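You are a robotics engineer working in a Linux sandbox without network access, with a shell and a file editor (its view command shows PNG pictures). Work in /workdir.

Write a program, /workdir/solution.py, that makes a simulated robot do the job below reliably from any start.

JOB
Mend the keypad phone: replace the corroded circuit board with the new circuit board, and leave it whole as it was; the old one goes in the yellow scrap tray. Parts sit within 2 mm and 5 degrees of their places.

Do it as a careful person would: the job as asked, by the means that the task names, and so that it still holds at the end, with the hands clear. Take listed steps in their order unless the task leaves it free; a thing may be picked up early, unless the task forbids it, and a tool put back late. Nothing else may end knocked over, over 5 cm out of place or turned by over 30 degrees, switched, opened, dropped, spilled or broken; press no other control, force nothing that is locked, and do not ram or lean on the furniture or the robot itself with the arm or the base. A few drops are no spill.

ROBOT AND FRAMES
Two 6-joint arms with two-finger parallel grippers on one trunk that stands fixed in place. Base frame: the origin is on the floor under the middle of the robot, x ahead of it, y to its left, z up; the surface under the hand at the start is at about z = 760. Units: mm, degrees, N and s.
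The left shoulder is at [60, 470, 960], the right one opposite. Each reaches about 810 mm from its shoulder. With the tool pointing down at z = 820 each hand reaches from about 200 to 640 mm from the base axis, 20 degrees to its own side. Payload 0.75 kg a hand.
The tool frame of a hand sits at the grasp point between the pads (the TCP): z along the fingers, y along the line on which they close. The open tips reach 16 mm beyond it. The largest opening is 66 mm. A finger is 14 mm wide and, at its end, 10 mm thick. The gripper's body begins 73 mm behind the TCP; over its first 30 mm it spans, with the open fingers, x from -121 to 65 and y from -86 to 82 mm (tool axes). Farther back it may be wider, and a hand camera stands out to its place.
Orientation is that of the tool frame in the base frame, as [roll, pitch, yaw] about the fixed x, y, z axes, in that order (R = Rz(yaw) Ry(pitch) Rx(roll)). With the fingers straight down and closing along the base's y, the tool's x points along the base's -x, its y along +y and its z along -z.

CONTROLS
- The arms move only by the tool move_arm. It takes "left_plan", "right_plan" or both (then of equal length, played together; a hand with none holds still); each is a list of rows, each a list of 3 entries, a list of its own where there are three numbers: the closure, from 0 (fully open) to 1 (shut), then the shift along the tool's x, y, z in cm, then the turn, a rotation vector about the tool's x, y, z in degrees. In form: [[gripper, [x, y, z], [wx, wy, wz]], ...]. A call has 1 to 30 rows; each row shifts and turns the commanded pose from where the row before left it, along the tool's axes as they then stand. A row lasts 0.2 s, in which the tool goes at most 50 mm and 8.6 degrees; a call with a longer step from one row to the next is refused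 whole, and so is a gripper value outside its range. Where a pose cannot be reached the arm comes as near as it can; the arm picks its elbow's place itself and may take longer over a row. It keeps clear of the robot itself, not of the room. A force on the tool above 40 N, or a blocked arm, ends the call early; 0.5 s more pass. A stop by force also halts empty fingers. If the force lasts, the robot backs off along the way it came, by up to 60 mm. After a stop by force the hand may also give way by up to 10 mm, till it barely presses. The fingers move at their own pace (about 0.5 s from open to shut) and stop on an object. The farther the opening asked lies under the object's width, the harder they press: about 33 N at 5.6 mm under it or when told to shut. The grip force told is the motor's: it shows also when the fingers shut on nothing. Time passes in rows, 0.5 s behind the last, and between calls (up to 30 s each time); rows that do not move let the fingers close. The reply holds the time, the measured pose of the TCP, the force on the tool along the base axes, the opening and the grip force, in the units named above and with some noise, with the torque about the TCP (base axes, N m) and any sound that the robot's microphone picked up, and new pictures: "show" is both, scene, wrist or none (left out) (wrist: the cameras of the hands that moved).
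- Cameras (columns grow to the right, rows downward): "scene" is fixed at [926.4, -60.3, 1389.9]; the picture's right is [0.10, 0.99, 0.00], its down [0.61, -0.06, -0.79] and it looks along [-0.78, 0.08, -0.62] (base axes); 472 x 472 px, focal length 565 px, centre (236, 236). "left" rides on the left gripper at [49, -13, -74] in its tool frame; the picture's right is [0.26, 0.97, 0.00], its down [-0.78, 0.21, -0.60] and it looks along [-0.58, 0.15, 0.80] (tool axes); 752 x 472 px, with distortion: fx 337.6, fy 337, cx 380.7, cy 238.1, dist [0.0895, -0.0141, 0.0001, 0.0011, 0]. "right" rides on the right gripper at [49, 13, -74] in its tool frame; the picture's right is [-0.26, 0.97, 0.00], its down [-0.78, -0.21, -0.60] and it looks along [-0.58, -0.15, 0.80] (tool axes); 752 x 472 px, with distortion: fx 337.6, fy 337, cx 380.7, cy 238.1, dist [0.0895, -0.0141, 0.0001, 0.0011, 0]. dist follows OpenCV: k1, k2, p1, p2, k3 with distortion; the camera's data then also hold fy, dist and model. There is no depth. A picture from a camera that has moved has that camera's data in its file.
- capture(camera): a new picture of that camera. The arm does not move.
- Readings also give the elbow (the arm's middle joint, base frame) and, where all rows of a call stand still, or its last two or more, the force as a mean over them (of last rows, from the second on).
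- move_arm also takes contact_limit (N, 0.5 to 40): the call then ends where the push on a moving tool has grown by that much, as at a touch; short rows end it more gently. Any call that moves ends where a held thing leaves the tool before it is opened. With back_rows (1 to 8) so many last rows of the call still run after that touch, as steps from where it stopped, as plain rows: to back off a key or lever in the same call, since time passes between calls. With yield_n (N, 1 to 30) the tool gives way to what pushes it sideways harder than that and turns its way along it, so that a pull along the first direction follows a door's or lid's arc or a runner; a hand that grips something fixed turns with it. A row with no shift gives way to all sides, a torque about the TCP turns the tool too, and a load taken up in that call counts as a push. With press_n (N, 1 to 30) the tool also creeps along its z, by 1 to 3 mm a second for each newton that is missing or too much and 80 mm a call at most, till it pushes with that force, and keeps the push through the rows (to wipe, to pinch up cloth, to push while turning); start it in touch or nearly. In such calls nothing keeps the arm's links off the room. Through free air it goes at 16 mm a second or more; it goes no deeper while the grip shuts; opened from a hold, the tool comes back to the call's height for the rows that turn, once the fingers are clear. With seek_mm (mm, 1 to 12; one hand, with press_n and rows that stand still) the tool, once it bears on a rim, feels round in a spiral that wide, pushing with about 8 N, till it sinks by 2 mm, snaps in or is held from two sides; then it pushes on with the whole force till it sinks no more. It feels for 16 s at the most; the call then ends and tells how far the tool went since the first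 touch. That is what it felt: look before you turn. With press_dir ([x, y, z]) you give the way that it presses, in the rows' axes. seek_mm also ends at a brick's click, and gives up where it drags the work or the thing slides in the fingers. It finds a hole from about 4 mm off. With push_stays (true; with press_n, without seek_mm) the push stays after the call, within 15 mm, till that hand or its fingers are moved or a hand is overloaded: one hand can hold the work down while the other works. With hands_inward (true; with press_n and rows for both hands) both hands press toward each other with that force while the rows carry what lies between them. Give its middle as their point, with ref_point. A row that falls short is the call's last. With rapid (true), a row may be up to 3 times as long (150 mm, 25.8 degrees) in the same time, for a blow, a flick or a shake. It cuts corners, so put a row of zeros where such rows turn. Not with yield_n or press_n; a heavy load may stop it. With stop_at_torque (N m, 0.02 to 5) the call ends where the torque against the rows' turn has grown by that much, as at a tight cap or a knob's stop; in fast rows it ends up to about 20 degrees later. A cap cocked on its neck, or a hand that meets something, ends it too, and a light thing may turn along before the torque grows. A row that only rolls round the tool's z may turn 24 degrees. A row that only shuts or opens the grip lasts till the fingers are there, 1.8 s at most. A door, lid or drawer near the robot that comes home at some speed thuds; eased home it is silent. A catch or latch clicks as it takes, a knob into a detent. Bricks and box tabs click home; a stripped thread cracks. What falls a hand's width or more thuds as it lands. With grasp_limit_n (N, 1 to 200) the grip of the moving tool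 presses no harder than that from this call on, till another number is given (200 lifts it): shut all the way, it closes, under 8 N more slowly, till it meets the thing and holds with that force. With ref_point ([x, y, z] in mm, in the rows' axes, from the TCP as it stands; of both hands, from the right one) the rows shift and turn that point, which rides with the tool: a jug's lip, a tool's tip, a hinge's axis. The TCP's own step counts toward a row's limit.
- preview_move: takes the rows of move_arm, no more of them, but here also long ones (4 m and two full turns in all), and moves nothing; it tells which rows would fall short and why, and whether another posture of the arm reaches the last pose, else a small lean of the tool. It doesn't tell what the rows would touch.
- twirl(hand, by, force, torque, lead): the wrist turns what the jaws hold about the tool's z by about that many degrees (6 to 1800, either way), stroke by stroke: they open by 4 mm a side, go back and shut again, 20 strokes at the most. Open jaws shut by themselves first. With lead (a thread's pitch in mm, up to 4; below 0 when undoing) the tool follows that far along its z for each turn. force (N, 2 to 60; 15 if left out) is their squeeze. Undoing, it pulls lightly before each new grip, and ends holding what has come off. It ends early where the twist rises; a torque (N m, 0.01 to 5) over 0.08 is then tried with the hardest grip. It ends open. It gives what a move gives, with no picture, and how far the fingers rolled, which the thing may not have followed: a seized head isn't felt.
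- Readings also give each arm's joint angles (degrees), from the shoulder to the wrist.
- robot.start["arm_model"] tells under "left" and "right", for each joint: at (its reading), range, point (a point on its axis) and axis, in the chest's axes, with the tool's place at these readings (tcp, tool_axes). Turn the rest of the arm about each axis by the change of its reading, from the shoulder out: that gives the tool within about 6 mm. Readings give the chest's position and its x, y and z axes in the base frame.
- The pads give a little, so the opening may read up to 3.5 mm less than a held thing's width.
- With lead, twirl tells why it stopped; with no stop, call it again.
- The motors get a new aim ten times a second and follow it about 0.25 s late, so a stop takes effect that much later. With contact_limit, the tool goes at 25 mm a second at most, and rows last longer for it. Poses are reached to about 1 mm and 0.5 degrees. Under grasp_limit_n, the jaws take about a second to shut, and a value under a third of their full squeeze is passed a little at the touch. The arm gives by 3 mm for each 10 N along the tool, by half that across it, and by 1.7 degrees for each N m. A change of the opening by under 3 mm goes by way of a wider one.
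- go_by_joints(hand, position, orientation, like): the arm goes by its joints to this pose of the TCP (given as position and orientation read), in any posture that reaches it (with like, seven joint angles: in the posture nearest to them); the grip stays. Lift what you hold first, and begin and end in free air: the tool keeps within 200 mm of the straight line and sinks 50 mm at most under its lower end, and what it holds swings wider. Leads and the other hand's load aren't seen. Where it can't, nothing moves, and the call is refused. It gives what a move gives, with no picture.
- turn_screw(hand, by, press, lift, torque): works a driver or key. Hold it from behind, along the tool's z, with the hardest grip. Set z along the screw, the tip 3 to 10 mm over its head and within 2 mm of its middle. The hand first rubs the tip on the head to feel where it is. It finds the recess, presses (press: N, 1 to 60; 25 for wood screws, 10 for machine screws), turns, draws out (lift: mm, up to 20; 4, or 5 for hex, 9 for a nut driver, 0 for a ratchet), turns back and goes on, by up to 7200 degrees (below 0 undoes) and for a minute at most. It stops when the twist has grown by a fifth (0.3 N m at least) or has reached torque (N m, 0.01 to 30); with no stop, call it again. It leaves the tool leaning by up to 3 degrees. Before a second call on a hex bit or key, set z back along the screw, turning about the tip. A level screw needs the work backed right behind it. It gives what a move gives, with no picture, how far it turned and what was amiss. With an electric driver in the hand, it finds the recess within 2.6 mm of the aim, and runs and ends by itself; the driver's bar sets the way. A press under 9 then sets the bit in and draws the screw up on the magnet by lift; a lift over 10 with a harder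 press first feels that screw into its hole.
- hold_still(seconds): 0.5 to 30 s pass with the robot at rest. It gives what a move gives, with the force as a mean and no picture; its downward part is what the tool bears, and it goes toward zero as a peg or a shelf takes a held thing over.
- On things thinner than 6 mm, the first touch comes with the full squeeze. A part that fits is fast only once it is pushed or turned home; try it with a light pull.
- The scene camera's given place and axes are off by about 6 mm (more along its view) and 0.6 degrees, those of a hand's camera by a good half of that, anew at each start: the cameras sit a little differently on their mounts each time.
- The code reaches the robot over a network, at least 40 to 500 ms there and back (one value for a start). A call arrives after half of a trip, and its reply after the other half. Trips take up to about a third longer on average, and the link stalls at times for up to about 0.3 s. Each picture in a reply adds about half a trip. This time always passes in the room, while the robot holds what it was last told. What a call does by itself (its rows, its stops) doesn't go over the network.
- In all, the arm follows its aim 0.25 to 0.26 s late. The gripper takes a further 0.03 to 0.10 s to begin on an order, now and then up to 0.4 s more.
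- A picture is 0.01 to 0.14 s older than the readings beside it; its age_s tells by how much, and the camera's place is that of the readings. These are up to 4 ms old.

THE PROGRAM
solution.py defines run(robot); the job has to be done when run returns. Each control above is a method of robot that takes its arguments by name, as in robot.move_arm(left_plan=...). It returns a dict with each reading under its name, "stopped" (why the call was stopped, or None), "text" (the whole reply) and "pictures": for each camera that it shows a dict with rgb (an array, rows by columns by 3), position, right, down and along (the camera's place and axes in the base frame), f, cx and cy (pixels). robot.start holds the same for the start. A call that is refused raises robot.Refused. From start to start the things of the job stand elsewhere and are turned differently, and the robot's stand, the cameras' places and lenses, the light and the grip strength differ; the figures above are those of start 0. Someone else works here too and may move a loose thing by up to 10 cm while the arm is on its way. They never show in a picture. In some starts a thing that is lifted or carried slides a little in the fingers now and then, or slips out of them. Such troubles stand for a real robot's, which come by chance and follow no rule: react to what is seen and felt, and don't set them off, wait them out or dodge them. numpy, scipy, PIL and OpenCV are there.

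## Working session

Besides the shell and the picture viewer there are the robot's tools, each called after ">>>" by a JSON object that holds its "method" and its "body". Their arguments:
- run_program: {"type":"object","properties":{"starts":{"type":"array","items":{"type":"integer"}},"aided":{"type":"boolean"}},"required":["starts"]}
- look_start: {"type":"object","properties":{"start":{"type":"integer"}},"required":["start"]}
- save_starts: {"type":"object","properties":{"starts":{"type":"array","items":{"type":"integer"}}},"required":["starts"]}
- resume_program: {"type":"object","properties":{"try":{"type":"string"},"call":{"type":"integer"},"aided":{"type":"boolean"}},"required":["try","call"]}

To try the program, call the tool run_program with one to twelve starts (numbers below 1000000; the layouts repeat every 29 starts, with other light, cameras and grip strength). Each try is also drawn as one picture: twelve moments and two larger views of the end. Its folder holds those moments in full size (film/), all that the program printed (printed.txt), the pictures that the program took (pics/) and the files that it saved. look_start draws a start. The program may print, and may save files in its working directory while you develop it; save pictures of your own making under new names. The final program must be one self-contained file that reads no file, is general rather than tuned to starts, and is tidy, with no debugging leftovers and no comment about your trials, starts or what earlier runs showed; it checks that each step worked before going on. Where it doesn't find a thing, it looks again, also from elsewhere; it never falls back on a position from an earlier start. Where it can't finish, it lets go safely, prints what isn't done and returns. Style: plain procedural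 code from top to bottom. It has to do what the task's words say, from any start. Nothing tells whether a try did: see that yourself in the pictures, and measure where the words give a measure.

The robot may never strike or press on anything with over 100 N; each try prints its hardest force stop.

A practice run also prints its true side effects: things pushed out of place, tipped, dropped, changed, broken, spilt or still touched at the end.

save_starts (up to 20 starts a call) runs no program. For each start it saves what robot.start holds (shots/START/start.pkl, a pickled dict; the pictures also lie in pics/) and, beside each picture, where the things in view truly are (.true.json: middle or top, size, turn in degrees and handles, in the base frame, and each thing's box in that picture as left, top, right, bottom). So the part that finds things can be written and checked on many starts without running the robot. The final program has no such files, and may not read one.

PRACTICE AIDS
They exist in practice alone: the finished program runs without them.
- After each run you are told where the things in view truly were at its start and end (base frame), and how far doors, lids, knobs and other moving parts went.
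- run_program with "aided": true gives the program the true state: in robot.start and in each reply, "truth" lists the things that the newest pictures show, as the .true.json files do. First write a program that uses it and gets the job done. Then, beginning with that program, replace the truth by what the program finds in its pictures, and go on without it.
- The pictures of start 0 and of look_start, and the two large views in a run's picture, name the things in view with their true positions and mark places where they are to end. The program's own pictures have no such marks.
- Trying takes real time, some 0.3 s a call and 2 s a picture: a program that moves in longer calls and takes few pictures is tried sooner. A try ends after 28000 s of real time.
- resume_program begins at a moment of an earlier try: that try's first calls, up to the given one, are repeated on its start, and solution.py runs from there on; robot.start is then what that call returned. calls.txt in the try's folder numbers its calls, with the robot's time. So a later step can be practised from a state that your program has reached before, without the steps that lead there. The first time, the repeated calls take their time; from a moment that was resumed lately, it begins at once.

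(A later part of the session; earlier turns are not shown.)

```bash
cd /workdir; cat dev/p5_do.py
```

```text
# ---------------------------------------------------------------- planning

CLEARANCE = 25.0   # of a carried part over the phone
HOVER = 2.8        # of a part over its seat when it is let go
STACK = ['new board', 'frame', 'battery', 'cover']


def grasp_pose(name, x, turn=0):
    """The tool in the part's frame: at x along it, turned about the upright."""
    return pose(x, 0, THINGS[name]['tips'] + TIP, rz=turn) @ DOWN


def final_pose(world, arm, name, x, turn, target):
    """Where the part ends if this arm with this grasp can bring it to the target, else None."""
    goals = []
    if target == 'seat' and turn == 0 and x + THINGS[name]['seat'][0, 3] < -10:
        goals = [seat_of(world, name)]
    elif target == 'tray':
        goals = [world['places']['tray'] @ pose(z=4, rz=angle) for angle in (0, 180)]
        goals.sort(key=lambda goal: abs(wrap(heading(goal) + turn)))
    return next((goal for goal in goals if can_work(arm, goal @ grasp_pose(name, x, turn))), None)


def inside(world, name, other, margin=0):
    """Whether the middle of a thing lies within the outline of another."""
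    if other not in world['places']:
        return False
    middle = (inv(world['places'][other]) @ place_of(world, name))[:2, 3]
    return (np.abs(middle) < np.array(THINGS[other]['size'][:2]) / 2 + margin).all()


def blocked(world, name, goal):
    """How far over a loose part's foot the fingertips would stay because the fingers meet another thing."""
    if name in world['seated']:
        return 0.0
    half = THINGS[name]['gap'] / 2
    tips = np.array([[x, side * (half + y), 500 + TIP] for x in (-6, 3, 11) for y in (-1, 3, 7, FINGER + 1) for side in (-1, 1)])
    eye, bodies = goal @ pose(z=-500), []
    for other, thing in THINGS.items():
        if other != name and place_of(world, other) is not None:
            bodies.append((thing.get('walls', thing['solids']), inv(eye) @ place_of(world, other)))
    return max(0.0, 500 + TIP + THINGS[name]['tips'] - cast(bodies, tips / (500 + TIP))[0].min())


def plan(world, name, target, failed):
    """The best arm and grasp for a part, or None; its end pose is None if the part must lie on the table first."""
    options, place, grips = [], place_of(world, name), THINGS[name]['grips']
    for arm, x, turn in product(world['arms'].values(), grips, (0, 180)):
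        grasp = grasp_pose(name, x, turn)
        if can_work(arm, place @ grasp):
            end, short = final_pose(world, arm, name, x, turn, target), blocked(world, name, place @ grasp)
            wanted = grips[0] if target == 'seat' and end is not None else 0
            cost = (4 * (end is None) + 0.03 * abs(x - wanted) + turn / 180 + 0.02 * max(reach(arm, place @ grasp) - 500, 0)
                    + 0.6 * (arm is not world['busy']) + 3 * failed.count((x, turn)) + 2.5 * max(short - 1.5, 0))
            options.append(dict(cost=cost, arm=arm, x=x, turn=turn, end=end, grasp=grasp, short=short))
    return min(options, key=lambda option: option['cost'], default=None)


def cells(points):
    """Columns and rows of points in the ground map."""
    return ((points[:, 1::-1] - [GRID_Y[0], GRID_X[0]]) / 2.5).round().astype(np.int32)


def obstacles(world, but=None, brink=True):
    """The cells of the ground map that are not bare; one part, or what is off the table's brink, may be left out."""
    taken = ((world['ground'] == TAKEN) & (brink | np.logical_or.accumulate(world['ground'] == FREE))).astype(np.uint8)
    if but is not None:
        cv2.fillConvexPoly(taken, cells(corners(but, world['places'][but], 8)), 0)
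    for other, place in world['places'].items():
        if other != but:
            cv2.fillConvexPoly(taken, cells(corners(other, place, (16, 22) if other == 'holder' else 0)), 1)
    return taken


def covered(grid, name, yaw, margin):
    """For each cell as the middle of a part, the share of the part and a margin round it that lies on marked cells."""
    outline = (corners(name, pose(rz=yaw), margin)[:, 1::-1] / 2.5 + 40).round().astype(np.int32)
    kernel = cv2.fillConvexPoly(np.zeros((81, 81), np.float32), outline, 1)
    return cv2.filter2D(grid.astype(np.float32), -1, kernel / kernel.sum())


def best_spot(world, arm, name, grasp, target):
    """A place on the table for a part from which it can go on to the target, and the share of it not yet seen."""
    holder, arms = world['places']['holder'], world['arms'].values()
    taken, standing_up, unseen = obstacles(world), obstacles(world, brink=False), world['ground'] == UNSEEN
    beside = (THINGS[name]['gap'] - THINGS[name]['size'][1]) / 2 + FINGER
    x, y = np.meshgrid(GRID_X, GRID_Y, indexing='ij')

    def span(hand, goal):
        way = wrist(goal) - hand['points'][1]
        return np.hypot(x + way[0], y + way[1])

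    grip = THINGS[name]['grips'][0]
    onward = [hand for hand in arms if final_pose(world, hand, name, grip, 0, 'tray' if target == 'tray' else 'seat') is not None]
    shared = np.maximum(*[span(hand, DOWN) for hand in arms]) < 670
    base = 0.25 * np.abs(np.hypot(x - holder[0, 3], y - holder[1, 3]) - 200) + 150 * shared * (target == 'aside')
    choices = []
    for margin, yaw in product((16, 9, 5, 2, 0), range(-180, 180, 15)):
        doubt = covered(unseen, name, yaw, margin + 4)
        clear = covered(taken, name, yaw, margin + 4) + covered(standing_up, name, yaw, (margin, margin + beside)) < 2e-4
        for hand in onward or [arm]:
            near, far = np.sort([span(arm, pose(rz=yaw) @ grasp), span(hand, pose(rz=yaw) @ grasp_pose(name, grip))], 0)
            usable = clear & (near > 280) & (far < 582) & (x > holder[0, 3] - 135) & (x < 600)
            cost = base + 40 * doubt + 0.7 * (far - 460).clip(0) + 0.5 * (360 - near).clip(0)
            cost = np.where(usable, cost + 0.15 * abs(yaw) + 5 * (16 - margin) + 20 * (hand is not arm), np.inf)
            cell = np.unravel_index(cost.argmin(), cost.shape)
            if usable[cell]:
                choices.append((cost[cell], pose(x[cell], y[cell], TABLE, rz=yaw), hand, doubt[cell]))
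    for _, place, hand, doubt in sorted(choices, key=lambda choice: choice[0]):
        if can_work(arm, place @ grasp) and can_work(hand, place @ grasp_pose(name, grip)):
            return place, doubt
    if (world['ground'] == UNSEEN).all():
        raise Trouble('there is no room on the table for the %s' % name)
    world['ground'][:] = UNSEEN
    return best_spot(world, arm, name, grasp, target)


def free_spot(world, arm, name, grasp, target):
    """A place on the table that has just been seen to be bare."""
    seen_from = None
    for _ in range(8):
        place, doubt = best_spot(world, arm, name, grasp, target)
        if seen_from is not None and doubt < 0.03 and apart(place, seen_from) < 90:
            return place
        seen_from = place
        survey(world, arm, place[:2, 3])
    raise Trouble('no bare place is seen for the %s' % name)


def slide_way(world, arm, name):
    """The level shift that brings a part past nothing to a roomy place within the arm's reach."""
    place, room = world['places'][name], 2.5 * cv2.distanceTransform(1 - obstacles(world, but=name), cv2.DIST_L2, 3)
    ends = corners(name, place)
    outline = np.vstack([edge(a, b, 8)[:, :3] for a, b in zip(ends, np.roll(ends, 1, 0))])
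    options = []
    for angle in np.radians(np.arange(0, 360, 15)):
        clearances = []
        for length in range(0, 160, 5):
            shift = length * np.array([np.cos(angle), np.sin(angle), 0])
            columns, rows = cells(outline + shift).clip(0, np.array(room.shape[::-1]) - 1).T
            clearances.append(room[rows, columns].clip(0, 8).mean())
            if clearances[-1] < max(clearances) - 0.3:
                break
            span = reach(arm, shifted(place, *shift) @ grasp_pose(name, 0))
            cost = 0.3 * length + 4 * max(25 - room[rows, columns].min(), 0) + 2 * max(span - 550, 300 - span, 0)
            options += [(cost, shift)] * int(length >= 25 and span < 585)
    if not options:
        raise Trouble('the %s is hemmed in' % name)
    return min(options, key=lambda option: option[0])[1]


# ---------------------------------------------------------------- handling

def look_at(world, arm, name, turn, height):
    """Look closely at a part, with the hand turned as for taking it."""
    use(world, arm)
    arm['grip'] = 1 - THINGS[name]['gap'] / OPEN
    place = place_of(world, name)
    goal = pulled_in(arm, level(place, place[2, 3]) @ pose(rz=turn) @ pose(-THINGS[name]['size'][0] / 4 - 6, 0, height) @ DOWN)
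    travel(arm, goal, 95 if apart(goal, tool(arm)) > 70 else 0, show=True)
    change = observe(world, arm, name, afresh=True)
    note(world, arm, 'look', place_of(world, name), extra='%s moved %.0f slope %.1f' % (name, change, slope(place_of(world, name))))  #DBG
    return change


def inspect(world, name):
    """Measure where a part lies; near the holder, measure both in one picture."""
    place = world['places'][name]
    arm = arm_for(world, place[:2, 3])
    look_at(world, arm, name, 180 * (abs(wrap(heading(place) - heading(tool(arm) @ DOWN))) > 90), 55)
    if apart(world['places'][name], world['places']['holder']) < 45:
        seen = inv(tool(arm)) @ world['places'][name]
        sight_holder(world, arm)
        fits = [fit_near(world, name, hand_view(arm), guess, False) for guess in (tool(arm) @ seen, seat_of(world, name))]
        world['places'][name] = max(fits, key=lambda found: found['score'])['place']
        note(world, arm, 'check', seat_of(world, name), world['places'][name], extra='%s %.1f %s' % (name, *seat_error(world, name, world['places'][name])))  #DBG


def unseat(world, name):
    if name in world['seated']:
        world['places'][name] = seat_of(world, name)
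        world['seated'].remove(name)


def touch_pose(world, arm, name):
    """The tool with its fingertips on the middle of a part."""
    goal = facing(arm, apply(world['places'][name], [0, 0, THINGS[name]['size'][2]]), pose(8, 0, TIP), 37)
    if not can_work(arm, goal):
        raise Trouble('the %s is out of reach' % name)
    return goal


def slide(world, name):
    """Draw a part along the table under the fingertips, to where it can be gripped."""
    point = world['places'][name][:2, 3]
    arm = min(world['arms'].values(), key=lambda hand: norm(point - hand['points'][1, :2]))
    survey(world, arm, point)
    observe(world, arm, name, afresh=True)
    travel(arm, shifted(touch_pose(world, arm, name), z=35), 95, show=True)
    observe(world, arm, name, afresh=True)
    shift, top = slide_way(world, arm, name), touch_pose(world, arm, name)
    note(world, arm, 'touch', extra='%s shift %s' % (unpose(world['places'][name]), shift))  #DBG
    arm['grip'] = 0.7
    move(arm, shifted(top, z=12), pace=8)
    touch_down(arm, top, 4)
    note(world, arm, 'touch', top @ inv(DOWN))  #DBG
    start = shifted(top, z=min(tool(arm)[2, 3] - top[2, 3], 0) - 6)
    move(arm, start, shifted(start, *shift), pace=4, free=False)
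    note(world, arm, 'slid', shifted(top, *shift) @ inv(DOWN))  #DBG
    move(arm, shifted(tool(arm), z=25), pace=8)
    world['places'][name] = shifted(world['places'][name], *shift)


def take(world, name, way):
    """Bring the fingers down round a part by eye, less deep if it leans; grip it and lift it."""
    thing, arm, roll = THINGS[name], way['arm'], place_of(world, name)[2, 1]
    room, shift = (thing['gap'] - thing['size'][1]) / 2, 0.0
    tips = thing['tips'] if inside(world, name, 'holder') else min(thing['tips'], 0.3)
    if abs(roll) > 0.1:
        room, shift, tips = 3, np.sign(roll) * (room - 3), np.clip(11 * abs(roll) - 1.5, tips, thing['tips'] + 2.7)
    grasp, clear = shifted(way['grasp'], 0, shift, tips - thing['tips']), thing['size'][2] - tips + 3
    arm['grip'], height, patience, bumps = 1 - thing['gap'] / OPEN, clear + 15, 0.0, 0
    for _ in range(16):
        move(arm, place_of(world, name) @ pose(z=height) @ grasp, pace=20 if height > clear else 6, show=True)
        if observe(world, arm, name) > 12:
            raise Trouble('the %s has moved' % name)
        along, aside, deep, *turns = unpose(inv(place_of(world, name) @ grasp) @ tool(arm))
        note(world, arm, 'take%.0f' % height, place_of(world, name) @ grasp @ inv(DOWN))  #DBG
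        lined_up = abs(along) < 3 and norm(turns) < 2.5
        bears, overlap = force(arm)[2] > 6, thing['size'][2] - (inv(place_of(world, name)) @ tool(arm))[2, 3] + TIP
        if height == 0 and bears and lined_up and abs(aside) < 1.8 and overlap > 1.2:
            break
        if force(arm)[2] > 8 and deep < -2.5 - height:
            height, bumps = clear + 15, bumps + 1
            if bumps > 1:
                raise Trouble('something is in the way of the fingers beside the %s' % name)
        elif height > clear:
            height = clear if room < 4 or abs(aside) > 2.5 else 0
        elif height > 0:
            height = 0 if lined_up and abs(aside) < room - 2 + patience else clear
        elif lined_up and abs(aside) < 1.8 and -1.5 - patience < deep < 2.2:
            break
        elif abs(aside) > room - 0.8 and deep < -1.5:
            height = clear
        patience += 0.15
    else:
        raise Trouble('the fingers do not get round the %s' % name)
    set_grip(arm, 0)
    unseat(world, name)
    note(world, arm, 'grip')  #DBG
    if not spans(arm, name):
        set_grip(arm, thing['gap'])
        raise Trouble('the fingers missed the %s' % name)
    arm['holds'], arm['held'] = name, inv(tool(arm)) @ world['places'].pop(name)
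    move(arm, shifted(tool(arm), z=16), pace=3, show=True)
    watch_held(world, arm)
    note(world, arm, 'lift', extra=unpose(inv(grasp @ arm['held'])))  #DBG


def over_phone(world):
    """The height over the table at which a carried part clears the phone."""
    return phone(world['seated'])['size'][2] + CLEARANCE


def end_first(arm, start, end):
    """The heading in which to carry a part: end first if the wrist allows, so that its long sides stay free if it falls."""
    way = end[:2, 3] - start[:2, 3]
    along, options = np.degrees(np.arctan2(way[1], way[0])), []
    for yaw, extra in (along, 0), (along + 180, 0), (heading(start), 300 * (norm(way) > 80) - 20), (heading(end), 300):
        places = pose(*start[:3, 3], rz=yaw), pose(*end[:3, 3], rz=yaw), end
        joints = [inverse(arm, pulled_in(arm, place @ inv(arm['held']))) for place in places]
        if all(q is not None for q in joints) and max(abs(joints[0][5]), abs(joints[1][5])) < WRIST:
            options.append((extra + abs(joints[0][5] - arm['q'][5]) + abs(joints[2][5] - joints[1][5]), yaw))
    return min(options, default=(0, heading(end)))[1]


def carry(world, arm, place):
    """Carry the held part in short legs, and see after each how it hangs in the fingers."""
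    here, z, legs = tool(arm) @ arm['held'], TABLE + over_phone(world), [[]]
    if apart(here, place) > 12:
        start, end = level(here, z), level(place, z)
        yaw, count = end_first(arm, start, end), int(apart(start, end) / 110) + 2
        legs = [[pose(*point, rz=yaw)] for point in np.linspace(start[:3, 3], end[:3, 3], count)]
        legs[0].insert(0, shifted(here, z=z - here[2, 3]))
        legs[-1].append(end)
    legs[-1].append(place)
    for leg in legs:
        move(arm, *[pulled_in(arm, stop @ inv(arm['held'])) for stop in leg], pace=24, show=True)
        watch_held(world, arm)
        note(world, arm, 'carry', leg[-1], tool(arm) @ arm['held'], extra=unpose(inv(arm['held']) @ inv(DOWN)))  #DBG


def release(world, arm):
    name = arm['holds']
    world['places'][name] = tool(arm) @ arm['held']
    arm['holds'] = None
    set_grip(arm, THINGS[name]['gap'])
    move(arm, pulled_in(arm, shifted(tool(arm), z=24)), pace=8)


def lower(world, arm, place):
    """Lower the held part until it bears, and let go."""
    for _ in range(3):
        move(arm, shifted(place, z=-12) @ inv(arm['held']), pace=2.5, free=False, contact_limit=4)
        note(world, arm, 'lower', place, tool(arm) @ arm['held'])  #DBG
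        if not is_holding(arm) or (tool(arm) @ arm['held'])[2, 3] < place[2, 3] + 4:
            break
    release(world, arm)


def lay_down(world, arm, place):
    carry(world, arm, shifted(place, z=16))
    lower(world, arm, place)


def lay_in_tray(world, arm, x, turn):
    """Bring the held part over the tray by eye, and lay it in."""
    change = np.inf
    for height in (44, 28, 28, 28, 28):
        place = final_pose(world, arm, arm['holds'], x, turn, 'tray')
        if place is None:
            raise Trouble('the tray is out of reach')
        if change < 3:
            return lower(world, arm, place)
        carry(world, arm, place @ pose(z=height))
        change = watch(world, arm, 'tray', afresh=height > 28) + (height - 28)
        note(world, arm, 'tray', world['places']['tray'], tool(arm) @ arm['held'])  #DBG
    raise Trouble('the hand does not get over the tray')


def seat_error(world, name, place):
    """How far a part's corners are beside their places in the phone, and how far above."""
    miss = corners(name, inv(seat_of(world, name)) @ place) - corners(name, np.eye(4))
    return np.abs(miss[:, :2]).max(), miss[:, 2]


def lay_in_seat(world, arm):
    """Steer the held part by eye until it hangs just over its seat, and let it sink in."""
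    name, height = arm['holds'], 8.0
    carry(world, arm, level(seat_of(world, name), TABLE + over_phone(world)))
    sight_holder(world, arm)
    for attempt in range(30):
        move(arm, shifted(seat_of(world, name), z=height) @ inv(arm['held']), pace=6, show=True)
        watch_held(world, arm)
        sight_holder(world, arm)
        aside, above = seat_error(world, name, tool(arm) @ arm['held'])
        note(world, arm, 'seat%.0f' % height, seat_of(world, name), tool(arm) @ arm['held'])  #DBG
        hover = max(HOVER, TIP - inv(arm['held'])[2, 3] + 0.7)
        if aside < 0.6 + 0.03 * attempt and above.max() < hover + 2:
            return release(world, arm)
        if aside < 2.5:
            height = hover
    raise Trouble('the %s does not come over its seat' % name)


def loose_catches(world, names):
    """How many of these parts' catches are open, by the snaps and pops that were heard."""
    shut = 0
    for sound in world['sounds']:
        shut = max(shut + sound.count('snap') - sound.count('pop'), 0)
    return max(sum('presses' in THINGS[name] for name in names) - shut, 0)


def press_home(world, name):
    """Press a part with the fingertips, at its middle and then at its ends, until it snaps in."""
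    arm = world['busy']
    arm['grip'] = 0.6
    for x, height in THINGS[name]['presses'] * 2:
        top = pulled_in(arm, seat_of(world, name) @ pose(x, 0, height + TIP) @ DOWN)
        move(arm, shifted(top, z=12), pace=12)
        touch_down(arm, top, 7)
        note(world, arm, 'press', top @ inv(DOWN))  #DBG
        move(arm, shifted(tool(arm), z=14), pace=4)
        if not loose_catches(world, world['seated'] + [name]):
            return


def recover(world):
    """After trouble, lay down what a hand still holds and lift the hand clear."""
    arm = world['busy']
    if arm is None:
        return
    try:
        if is_holding(arm):
            lay_down(world, arm, best_spot(world, arm, arm['holds'], inv(arm['held']), 'aside')[0])
    except Trouble as trouble:
        print(trouble)
    try:
        if is_holding(arm):
            lower(world, arm, level(tool(arm) @ arm['held'], TABLE))
        elif arm['holds']:
            world['lost'][arm['holds']], arm['holds'] = tool(arm) @ arm['held'], None
            set_grip(arm, min(opening(arm) + 8, OPEN))
        move(arm, pulled_in(arm, shifted(tool(arm), z=max(TABLE + 95 - tool(arm)[2, 3], 5))), pace=15)
    except Trouble as trouble:
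        print(trouble)


def lies_at(world, name, target):
    """Whether a part, as last seen, lies where it should."""
    place = world['places'].get(name)
    if place is None:
        return False
    if target == 'seat':
        aside, above = seat_error(world, name, place)
        play, rise = (2.2, 3.5) if 'presses' in THINGS[name] else (1.4, 1.3)
        return aside < play and above.max() < rise
    if target == 'tray':
        return (np.abs(corners(name, inv(world['places']['tray']) @ place)) < [73, 41, 18]).all()
    clear = np.abs(inv(world['places']['holder']) @ place)[:2, 3] @ [0.7, 1] > 75 and not inside(world, name, 'tray', 20)
    return clear and corners(name, place)[:, 2].max() < TABLE + 20


def bring(world, name, target, failed):
    """Take a part and bring it to the target, or to the table if one grasp cannot do that."""
    for _ in range(6):
        way = plan(world, name, target, failed)
        if way is not None:
            arm, turn = way['arm'], way['turn']
            say('PLAN', name, target, arm['hand'], way['x'], turn, 'direct' if way['end'] is not None else 'table', '%.1f short %.1f' % (way['cost'], way['short']))  #DBG
            place = free_spot(world, arm, name, way['grasp'], target) if way['end'] is None else None
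            change = look_at(world, arm, name, turn, 85)
            way = plan(world, name, target, failed)
        on_table = name not in world['seated'] and not inside(world, name, 'tray') and not inside(world, name, 'holder')
        if on_table and (way is None or way['short'] > THINGS[name]['size'][2] - 1.5 and slope(place_of(world, name)) < 5
                         or len(failed) > 2):
            slide(world, name)
            failed.clear()
        elif way is None:
            raise Trouble('the %s is out of reach' % name)
        elif change < 30 and way['arm'] is arm and way['turn'] == turn and (way['end'] is not None or place is not None):
            break
    else:
        raise Trouble('no grasp suits the %s' % name)
    if way['end'] is None and not can_work(arm, place @ way['grasp']):
        place = best_spot(world, arm, name, way['grasp'], target)[0]
    failed.append((way['x'], turn))
    take(world, name, way)
    failed.clear()
    if way['end'] is None:
        say('spot', place[:2, 3], heading(place))  #DBG
        lay_down(world, arm, place)
    elif target == 'tray':
        lay_in_tray(world, arm, way['x'], turn)
    else:
        lay_in_seat(world, arm)
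    return way['end'] is not None


def is_home(world, name):
    """Whether a part lies in its seat with all catches shut; it is pressed in first if only its own are open."""
    parts = world['seated'] + [name]
    if lies_at(world, name, 'seat') and loose_catches(world, parts) and not loose_catches(world, world['seated']):
        press_home(world, name)
        inspect(world, name)
    return lies_at(world, name, 'seat') and not loose_catches(world, parts)


def transfer(world, name, target):
    """Get a part into its seat, into the tray or aside; False if it will not go into its seat or one below has come loose."""
    failed, misses, amiss = [], 0, False
    for _ in range(14):
        try:
            find_all(world, ['holder'] + ['tray'] * (target == 'tray'))
            if place_of(world, name) is None:
                find(world, name)
                inspect(world, name)
            if amiss or not lies_at(world, name, target):
                misses += bring(world, name, target, failed)
            inspect(world, name)
            amiss = not (is_home(world, name) if target == 'seat' else lies_at(world, name, target))
            if not amiss or target == 'seat' and (misses >= 3 or loose_catches(world, world['seated'])):
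                return not amiss
        except Trouble as trouble:
            print(trouble)
            recover(world)
            amiss = False
    raise Trouble('the %s could not be moved to its place' % name)


# ---------------------------------------------------------------- the job

def take_stock(world):
    """Find all that the job needs before anything is touched."""
    for _ in range(3):
        try:
            find_all(world, ['holder', 'tray', 'new board'])
            return look_for_rest(world, scene_view(world))
        except Trouble as trouble:
            print(trouble)
    raise Trouble('not all things of the job are found')


def reassemble(world):
    """Seat the parts in turn; where one will not go in, lay it aside and see to the one below."""
    for _ in range(10):
        name = STACK[len(world['seated'])]
        if transfer(world, name, 'seat'):
            del world['places'][name]
            world['seated'].append(name)
            if world['seated'] == STACK:
                return
        else:
            transfer(world, name, 'aside')
            for below in world['seated'][-1:]:
                unseat(world, below)
    raise Trouble('the parts do not go into their seats')


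def run(robot):
    """The world holds the poses of loose things (places), the parts in the phone (seated) and where things were lost."""
    sounds = []
    arms = {hand: make_arm(robot, hand, sounds) for hand in ('left', 'right')}
    world = dict(robot=robot, arms=arms, sounds=sounds, busy=None, places={}, lost={}, missed=[],
                 seated=['old board', 'frame', 'battery', 'cover'], ground=np.full((len(GRID_X), len(GRID_Y)), UNSEEN))
    to_do = ['open the phone', 'put the old board in the tray', 'fit the new board and close the phone']
    try:
        for arm in arms.values():
            rest_arm(arm)
            calibrate(arm)
        take_stock(world)
        for name in ('cover', 'battery', 'frame'):
            transfer(world, name, 'aside')
        to_do.pop(0)
        transfer(world, 'old board', 'tray')
        to_do.pop(0)
        reassemble(world)
        to_do[:] = ['keep the old board in the tray']
        transfer(world, 'old board', 'tray')
        to_do.pop(0)
    except Trouble as trouble:
        print(trouble)
        recover(world)
    except Exception:  #DBG
        import traceback; print(traceback.format_exc()[-600:])  #DBG
    for arm in arms.values():
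        try:
            rest_arm(arm)
        except Trouble as trouble:
            print(trouble)
    print('Not done: ' + '; '.join(to_do) if to_do else 'The phone is mended and the old board is in the tray.')
    dump()  #DBG
```

```bash
cd /workdir; cat dev/p4_see.py dev/dbg.py
```

```text
# ---------------------------------------------------------------- seeing

GRID_X, GRID_Y = np.arange(150, 700, 2.5), np.arange(-650, 650, 2.5)   # the cells of the ground map
UNSEEN, FREE, TAKEN = 0, 1, 2


def seat_of(world, name):
    return world['places']['holder'] @ THINGS[name]['seat']


def place_of(world, name):
    if name in world['seated'] and 'holder' in world['places']:
        return seat_of(world, name)
    return world['places'].get(name)


def hand_view(arm):
    """The hand camera's newest picture, its pose, and the things that ride in front of it."""
    riders = {'fingers': (fingers(opening(arm)), inv(arm['mount']))}
    if arm['holds']:
        riders[arm['holds']] = THINGS[arm['holds']]['solids'], inv(arm['mount']) @ arm['held']
    return arm['reading']['pictures'][arm['hand']], tool(arm) @ arm['mount'], riders


def scene_view(world):
    pic = world['robot'].capture(camera='scene')['pictures']['scene']
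    u, _, vt = np.linalg.svd(np.c_[pic['right'], pic['down'], pic['along']])
    eye = pose(*pic['position'])
    eye[:3, :3] = u @ vt
    return pic, eye, {}


def calibrate(arm):
    """Measure how the camera sits on the hand, from the outlines of the fingers."""
    nominal, found = MOUNT[arm['hand']], []
    for gap in (44, 54, OPEN):
        pic = set_grip(arm, gap, show=True)['pictures'][arm['hand']]
        fits = [fit(pic, fingers(opening(arm), 'dark'), inv(nominal @ pose(z=depth)), (2.5, 2.5, 4, 0.3, 0.3, 0.3),
                    pivot=nominal, reaches=(30, 10, 4, 3)) for depth in (-8, 0, 8)]
        found.append(unpose(inv(max(fits, key=lambda f: f['score'])['seen'] @ nominal)))
    arm['mount'] = nominal @ pose(*np.median(found, 0))
    say('mount', arm['hand'], np.median(found, 0), np.ptp(found, axis=0)[:3])  #DBG


def surroundings(world, name, view):
    """A thing's model, the bodies that may hide it and those that may lie behind it."""
    _, eye, riders = view
    front, behind = [body for other, body in riders.items() if other != name], []
    for other in THINGS:
        if other != name and place_of(world, other) is not None and not (name == 'holder' and other in world['seated']):
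            covers = 'seat' in THINGS[other] and 'seat' not in THINGS[name]
            (front if covers else behind).append((THINGS[other]['solids'], inv(eye) @ place_of(world, other)))
    return phone(world['seated']) if name == 'holder' else THINGS[name], front, behind


def fit_near(world, name, view, place, wide):
    """Fit a thing near a place: its pose, how well edges and colours agree, and a merit for comparing places."""
    pic, eye, _ = view
    thing, front, behind = surroundings(world, name, view)
    seen = inv(eye) @ place
    far = np.clip(12 * pic['f'] / norm(seen[:3, 3]), 8, 40).round()
    lean = 8 if 'seat' in thing else 4
    spread, reaches = ((7, 7, 9, lean, lean, 6), (far, max(far // 3, 6), 4, 3)) if wide else ((2, 2, 2, 1, 1, 1), (10, 4, 3))
    found = fit(pic, thing['solids'], seen, spread, front, behind, reaches=reaches)
    alike, shown = likeness(pic, thing, found['seen'], front, behind)
    place = eye @ found['seen']
    merit = (found['score'] + 0.3 * alike - 0.003 * slope(place) - 0.5 * max(0.6 - shown, 0)
             - 0.01 * max(TABLE - 10 - place[2, 3], 0))
    return dict(found, place=place, alike=alike, merit=merit)


def refit(world, name, view, found):
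    """Fit again from the last fit while that gains; a part that fits poorly is also tried tipped to either side."""
    for _ in range(3):
        tips = (0, -15, 15) if 'seat' in THINGS[name] and 0.6 < found['score'] < 0.85 else (0,)
        again = max((fit_near(world, name, view, found['place'] @ pose(rx=tip), True) for tip in tips), key=lambda f: f['merit'])
        gain, found = again['merit'] - found['merit'], max(found, again, key=lambda f: f['merit'])
        if gain < 0.015:
            break
    return found


def either_end(world, name, view, found, place):
    """Refine a fit, or the fit of the thing lying end for end at a place if that is better."""
    turned = fit_near(world, name, view, place @ pose(rz=180), True)
    return refit(world, name, view, turned if turned['score'] > found['score'] + 0.02 else found)


def spot(world, name, view, guess, afresh=False):
    """The pose in which a picture shows a thing near a guess, or None; afresh, it may also lie end for end."""
    best = fit_near(world, name, view, guess, afresh)
    if afresh:
        best = either_end(world, name, view, best, guess)
        if best['score'] < 0.82:
            best = either_end(world, name, view, best, best['place'])
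    elif best['score'] < 0.82:
        wide = fit_near(world, name, view, guess, True)
        if wide['score'] > max(best['score'] + 0.1, 0.45):
            wide = refit(world, name, view, wide)
        best = max(best, wide, key=lambda f: f['score'])
    world['last'] = world.get('last', '') + ' %s %.2f/%.2f' % (name[:3], best['score'], best['alike'])  #DBG
    FITS.append((name, best))  #DBG
    in_hand = name in view[2]
    return best['place'] if best['score'] > 0.58 and (in_hand or best['alike'] > 0.3) else None


def search(world, name, view, near=None):
    """The most likely pose of a thing anywhere in a picture, with its merit."""
    pic, eye, _ = view
    thing, front, _ = surroundings(world, name, view)
    guesses = likely_places(pic, eye, thing, TABLE + 4 * ('seat' in thing), front, near, 160)
    if 'seat' in thing:
        guesses += likely_places(pic, eye, thing, TABLE + 28, front, world['places']['holder'], 70, count=2)
    if not guesses:
        return dict(merit=0.0, place=None)

    def merit(found):
        rivals = [place for other, place in world['places'].items() if other != name and not {name, other} & {'holder', 'tray'}]
        crowded = any(apart(found['place'], place) < 35 for place in rivals)
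        misses = sum(other == name and apart(found['place'], place) < 15 for other, place in world['missed'])
        return found['merit'] - 0.15 * crowded - 0.08 * misses

    fits = [fit_near(world, name, view, guess @ pose(rz=turn), True) for guess, turn in product(guesses, (0, 180))]
    best = refit(world, name, view, max(fits, key=merit))
    world['last'] = world.get('last', '') + ' %s m%.2f %.2f/%.2f' % (name[:3], merit(best), best['score'], best['alike'])  #DBG
    FITS.append((name, best))  #DBG
    return dict(best, merit=merit(best))


def locate(world, arm, name, afresh):
    """The pose in which the hand camera shows a thing at its last place or, afresh, round it; else None."""
    guess, view = world['places'][name], hand_view(arm)
    found = spot(world, name, view, guess, afresh)
    if found is None and afresh:
        ring = [fit_near(world, name, view, shifted(guess, x, y), True) for x, y in disc(0, 0, 20)]
        best = max(ring, key=lambda f: f['merit'])
        best = max(either_end(world, name, view, best, best['place']), search(world, name, view, guess), key=lambda f: f['merit'])
        found = best['place'] if best['merit'] > 0.95 else None
    return found


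def lose(world, name):
    """Give up a thing's place, so that it is looked for anew."""
    world['missed'].append((name, world['places'].pop(name)))
    world['lost'].setdefault(name, world['missed'][-1][1])
    raise Trouble('the %s is not where it was' % name)


def sight_holder(world, arm, afresh=False):
    """Correct the arm's readings by what its camera sees of the holder; a first sight also sets where its base stands."""
    holder, found = world['places']['holder'], locate(world, arm, 'holder', afresh)
    first, arm['has_bearings'] = not arm['has_bearings'], False
    if found is None and afresh:
        lose(world, 'holder')
    if found is None:
        raise Trouble('the holder is not seen')
    if arm['offset'].any() and apart(found, holder) > 25:
        world['places']['holder'] = level(found, TABLE)
        raise Trouble('the holder has moved')
    if abs(heading(inv(holder) @ found)) > 90:
        holder = world['places']['holder'] = holder @ pose(rz=180)
    seen = holder @ inv(found) @ tool(arm)
    if first:
        shift = (wrist(seen) - wrist(forward(arm, arm['q'])[0])) * [1, 1, 0]
        arm['points'], arm['tool'] = arm['points'] + shift, shifted(arm['tool'], *shift)
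        say('base', arm['hand'], shift, 'holder', unpose(holder))  #DBG
    q = inverse(arm, seen, arm['q'] + arm['offset'], least_bend=3)
    if q is None or np.abs(q - arm['q']).max() > 30:
        raise Trouble('the view of the holder does not agree with the arm')
    arm['offset'], arm['has_bearings'] = q - arm['q'], True


def watch(world, arm, name, afresh=False):
    """Measure a loose thing anew in the hand camera's picture; give how far it is from where it was thought."""
    guess, found = world['places'][name], locate(world, arm, name, afresh)
    if found is None:
        lose(world, name)
    world['places'][name] = found
    world['lost'].pop(name, None)
    return norm(found[:3, 3] - guess[:3, 3])


def spans(arm, name):
    """Whether the fingers stand as far apart as a part is wide."""
    return -9 < opening(arm) - THINGS[name]['size'][1] < 2


def is_holding(arm):
    return arm['holds'] is not None and spans(arm, arm['holds'])


def watch_held(world, arm):
    """Check that the part is still between the fingers, and measure how it hangs there."""
    for droop in (0, 15, -15, 30, -30) if is_holding(arm) else ():
        guess = tool(arm) @ pose(z=TIP, ry=droop) @ pose(z=-TIP) @ arm['held']
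        found = spot(world, arm['holds'], hand_view(arm), guess)
        if found is not None:
            arm['held'] = inv(tool(arm)) @ found
            return
    raise Trouble('the %s has slipped' % arm['holds'])


def look_for_rest(world, view):
    """Note the rest if a picture shows it by the new board."""
    if 'rest' not in world['places']:
        best = search(world, 'rest', view, near=world['places']['new board'])
        others = [place for name, place in world['places'].items() if name != 'new board']
        if best['merit'] > 0.9 and all(apart(best['place'], place) > 45 for place in others):
            world['places']['rest'] = standing(best['place'], view[1])


def observe(world, arm, name, afresh=False):
    """Update all that matters for handling a part; give how far the part is from where it was thought."""
    places = world['places']
    if name in world['seated']:
        sight_holder(world, arm, afresh)
        return 0.0
    change = watch(world, arm, name, afresh)
    if afresh and name == 'new board':
        look_for_rest(world, hand_view(arm))
    for other in ('rest', 'tray') if afresh else ():
        if other in places and apart(places[other], places[name]) < 110:
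            found = spot(world, other, hand_view(arm), places[other], True)
            if found is not None:
                places[other] = found
                watch(world, arm, name)
    return change


def map_ground(world, view):
    """Mark where a picture shows bare table and where something else."""
    pic, eye, riders = view
    image, known = unfold(pic, eye, GRID_X, GRID_Y, TABLE, riders.values())
    tint = image @ CHANNELS[1:].T / (image.sum(2, keepdims=True) + 30)
    usual = np.median(tint[known & (GRID_X[:, None] > 300)], 0)
    along, across = tint @ usual / (usual @ usual), tint @ (usual[::-1] * [1, -1]) / (usual @ usual)
    thin = cv2.morphologyEx(image.min(2), cv2.MORPH_TOPHAT, np.ones((5, 5))) > 60
    other = (along < 0.22) | (np.abs(across) > 0.05 + 0.13 * along) | thin
    _, labels, stats, _ = cv2.connectedComponentsWithStats(other.astype(np.uint8))
    bare = ~other | (stats[labels, cv2.CC_STAT_AREA] < 8)
    known &= np.hypot(GRID_X[:, None] - eye[0, 3], GRID_Y - eye[1, 3]) < 1.3 * (eye[2, 3] - TABLE)
    world['ground'][known] = np.where(bare, FREE, TAKEN)[known]


def rest_arm(arm):
    travel(arm, pose(290, 330 * arm['side'], TABLE + 260) @ DOWN, 150)


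def facing(arm, point, offset, limit):
    """A pose at an offset over a point, turned away from the shoulder and leaning about the point as far as the reach needs."""
    way = point[:2] - arm['points'][1, :2]
    for lean in range(0, limit, 3):
        goal = pose(*point, rz=np.degrees(np.arctan2(way[1], way[0]))) @ pose(ry=-lean) @ offset @ DOWN
        if reach(arm, goal) < 580:
            break
    return goal


def view_from_above(arm, point, height):
    arm['grip'] = 0.0
    travel(arm, pulled_in(arm, facing(arm, np.r_[point, TABLE], pose(-15 - 0.17 * height, 0, height), 22)), 110, show=True)
    return hand_view(arm)


def use(world, arm):
    """Clear the way for an arm, and let it take its bearings from the holder if it has none."""
    if world['busy'] is not arm and world['busy'] is not None:
        rest_arm(world['busy'])
    world['busy'] = arm
    if 'holder' not in world['places'] or arm['has_bearings']:
        return
    for heights in (170, 240, 130, 200), (110, 140):
        for height in heights:
            view_from_above(arm, world['places']['holder'][:2, 3], height)
            if locate(world, arm, 'holder', True) is not None:
                break
            note(world, arm, 'unseen')  #DBG
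        sight_holder(world, arm, afresh=True)
        note(world, arm, 'adjust', extra=arm['offset'])  #DBG


def arm_for(world, point):
    """The arm at work if the point is within its reach, else the nearer one."""
    arm = world['busy']
    if arm is None or norm(point - arm['points'][1, :2]) > 615:
        arm = world['arms']['left' if point[1] > 0 else 'right']
    use(world, arm)
    return arm


def survey(world, arm, point):
    """Look down on a point from high up, and add what is seen to the ground map."""
    use(world, arm)
    view = view_from_above(arm, point, 240)
    map_ground(world, view)
    note(world, arm, 'survey', ground=world['ground'].copy())  #DBG
    return view


def standing(place, eye):
    """A pose set upright on the table, moved there along the line of sight."""
    sight = place[:3, 3] - eye[:3, 3]
    return level(shifted(place, *sight * (TABLE - place[2, 3]) / sight[2]), TABLE)


def find(world, name):
    """Look for a thing round its last place, with the scene camera and all over the table; ask less of it with each view."""
    last = world['lost'].get(name)
    middle = world['places'].get('holder', pose(400)) if last is None else last
    tour = sorted((pose(x, y) for x in (350, 490) for y in (170, 340, 0, -170, -340)), key=lambda place: apart(place, middle))
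    stops = [(None, None)] + [(place, None) for place in tour]
    if last is not None:
        around = [(shifted(last, *way), last) for way in ((-90, 0), (70, 0), (0, 110), (0, -110))]
        stops[:0] = [(last, last), (None, last)] + around
    best = dict(merit=0.0)
    for count, (over, near) in enumerate(stops):
        if over is None:
            view = scene_view(world)
        else:
            point = np.array([np.clip(over[0, 3], 280, 620), over[1, 3]])
            view = survey(world, arm_for(world, point), point)
        found = search(world, name, view, near)
        say('find', name, over is not None and point, world.pop('last', ''), None if found['place'] is None else unpose(found['place']))  #DBG
        if found['merit'] > max(best['merit'], 0.65):
            best = found if 'seat' in THINGS[name] else dict(found, place=standing(found['place'], view[1]))
            if over is None or apart(over, best['place']) > 50:
                stops.insert(count + 1, (best['place'], best['place']))
        if best['merit'] > max(1.02 - 0.015 * count, 0.88):
            world['places'][name] = best['place']
            return
    raise Trouble('the %s is not found' % name)


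def find_all(world, names):
    for name in names:
        if name not in world['places']:
            find(world, name)


import pickle, time
np.set_printoptions(precision=1, suppress=True, linewidth=200)
LOG, FITS, LINES, T0 = [], [], [], [0]
def say(*a):
    LINES.append(' '.join(str(x) for x in a))
def note(world, arm, tag, ref=None, part=None, extra='', **more):
    t, r = tool(arm), arm['reading']
    u = unpose((inv(ref) if ref is not None else np.eye(4)) @ (t @ inv(DOWN) if part is None else part))
    say('%3d %4.0f %s %-6s' % (len(LOG), r['time'], arm['hand'][0], tag), u.round(1) + 0, 'F', force(arm).round(0) + 0, 'o', opening(arm), (r['stopped'] or '')[:18], world.pop('last', ''), extra)
    LOG.append(dict(tag=tag, hand=arm['hand'], reading=r, tool=t, mount=arm['mount'].copy(), offset=arm['offset'].copy(), aim=arm['aim'].copy(), held=arm['held'], holds=arm['holds'],
                    fits=list(FITS), places=dict(world['places']), seated=list(world['seated']), **more))
    FITS.clear()
_take_reading = take_reading
def take_reading(arm, reading):
    for l in reading['text'].split('\n'):
        if 'heard' in l.lower(): say('   ', l, '%.0f' % reading['time'])
    return _take_reading(arm, reading)
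_print = print
def print(*a):
    say('!!!', *a); _print(*a)
def dump():
    pickle.dump(LOG, open('log.pkl', 'wb'))
    open('trace.txt', 'w').write('\n'.join(LINES) + '\n')
```

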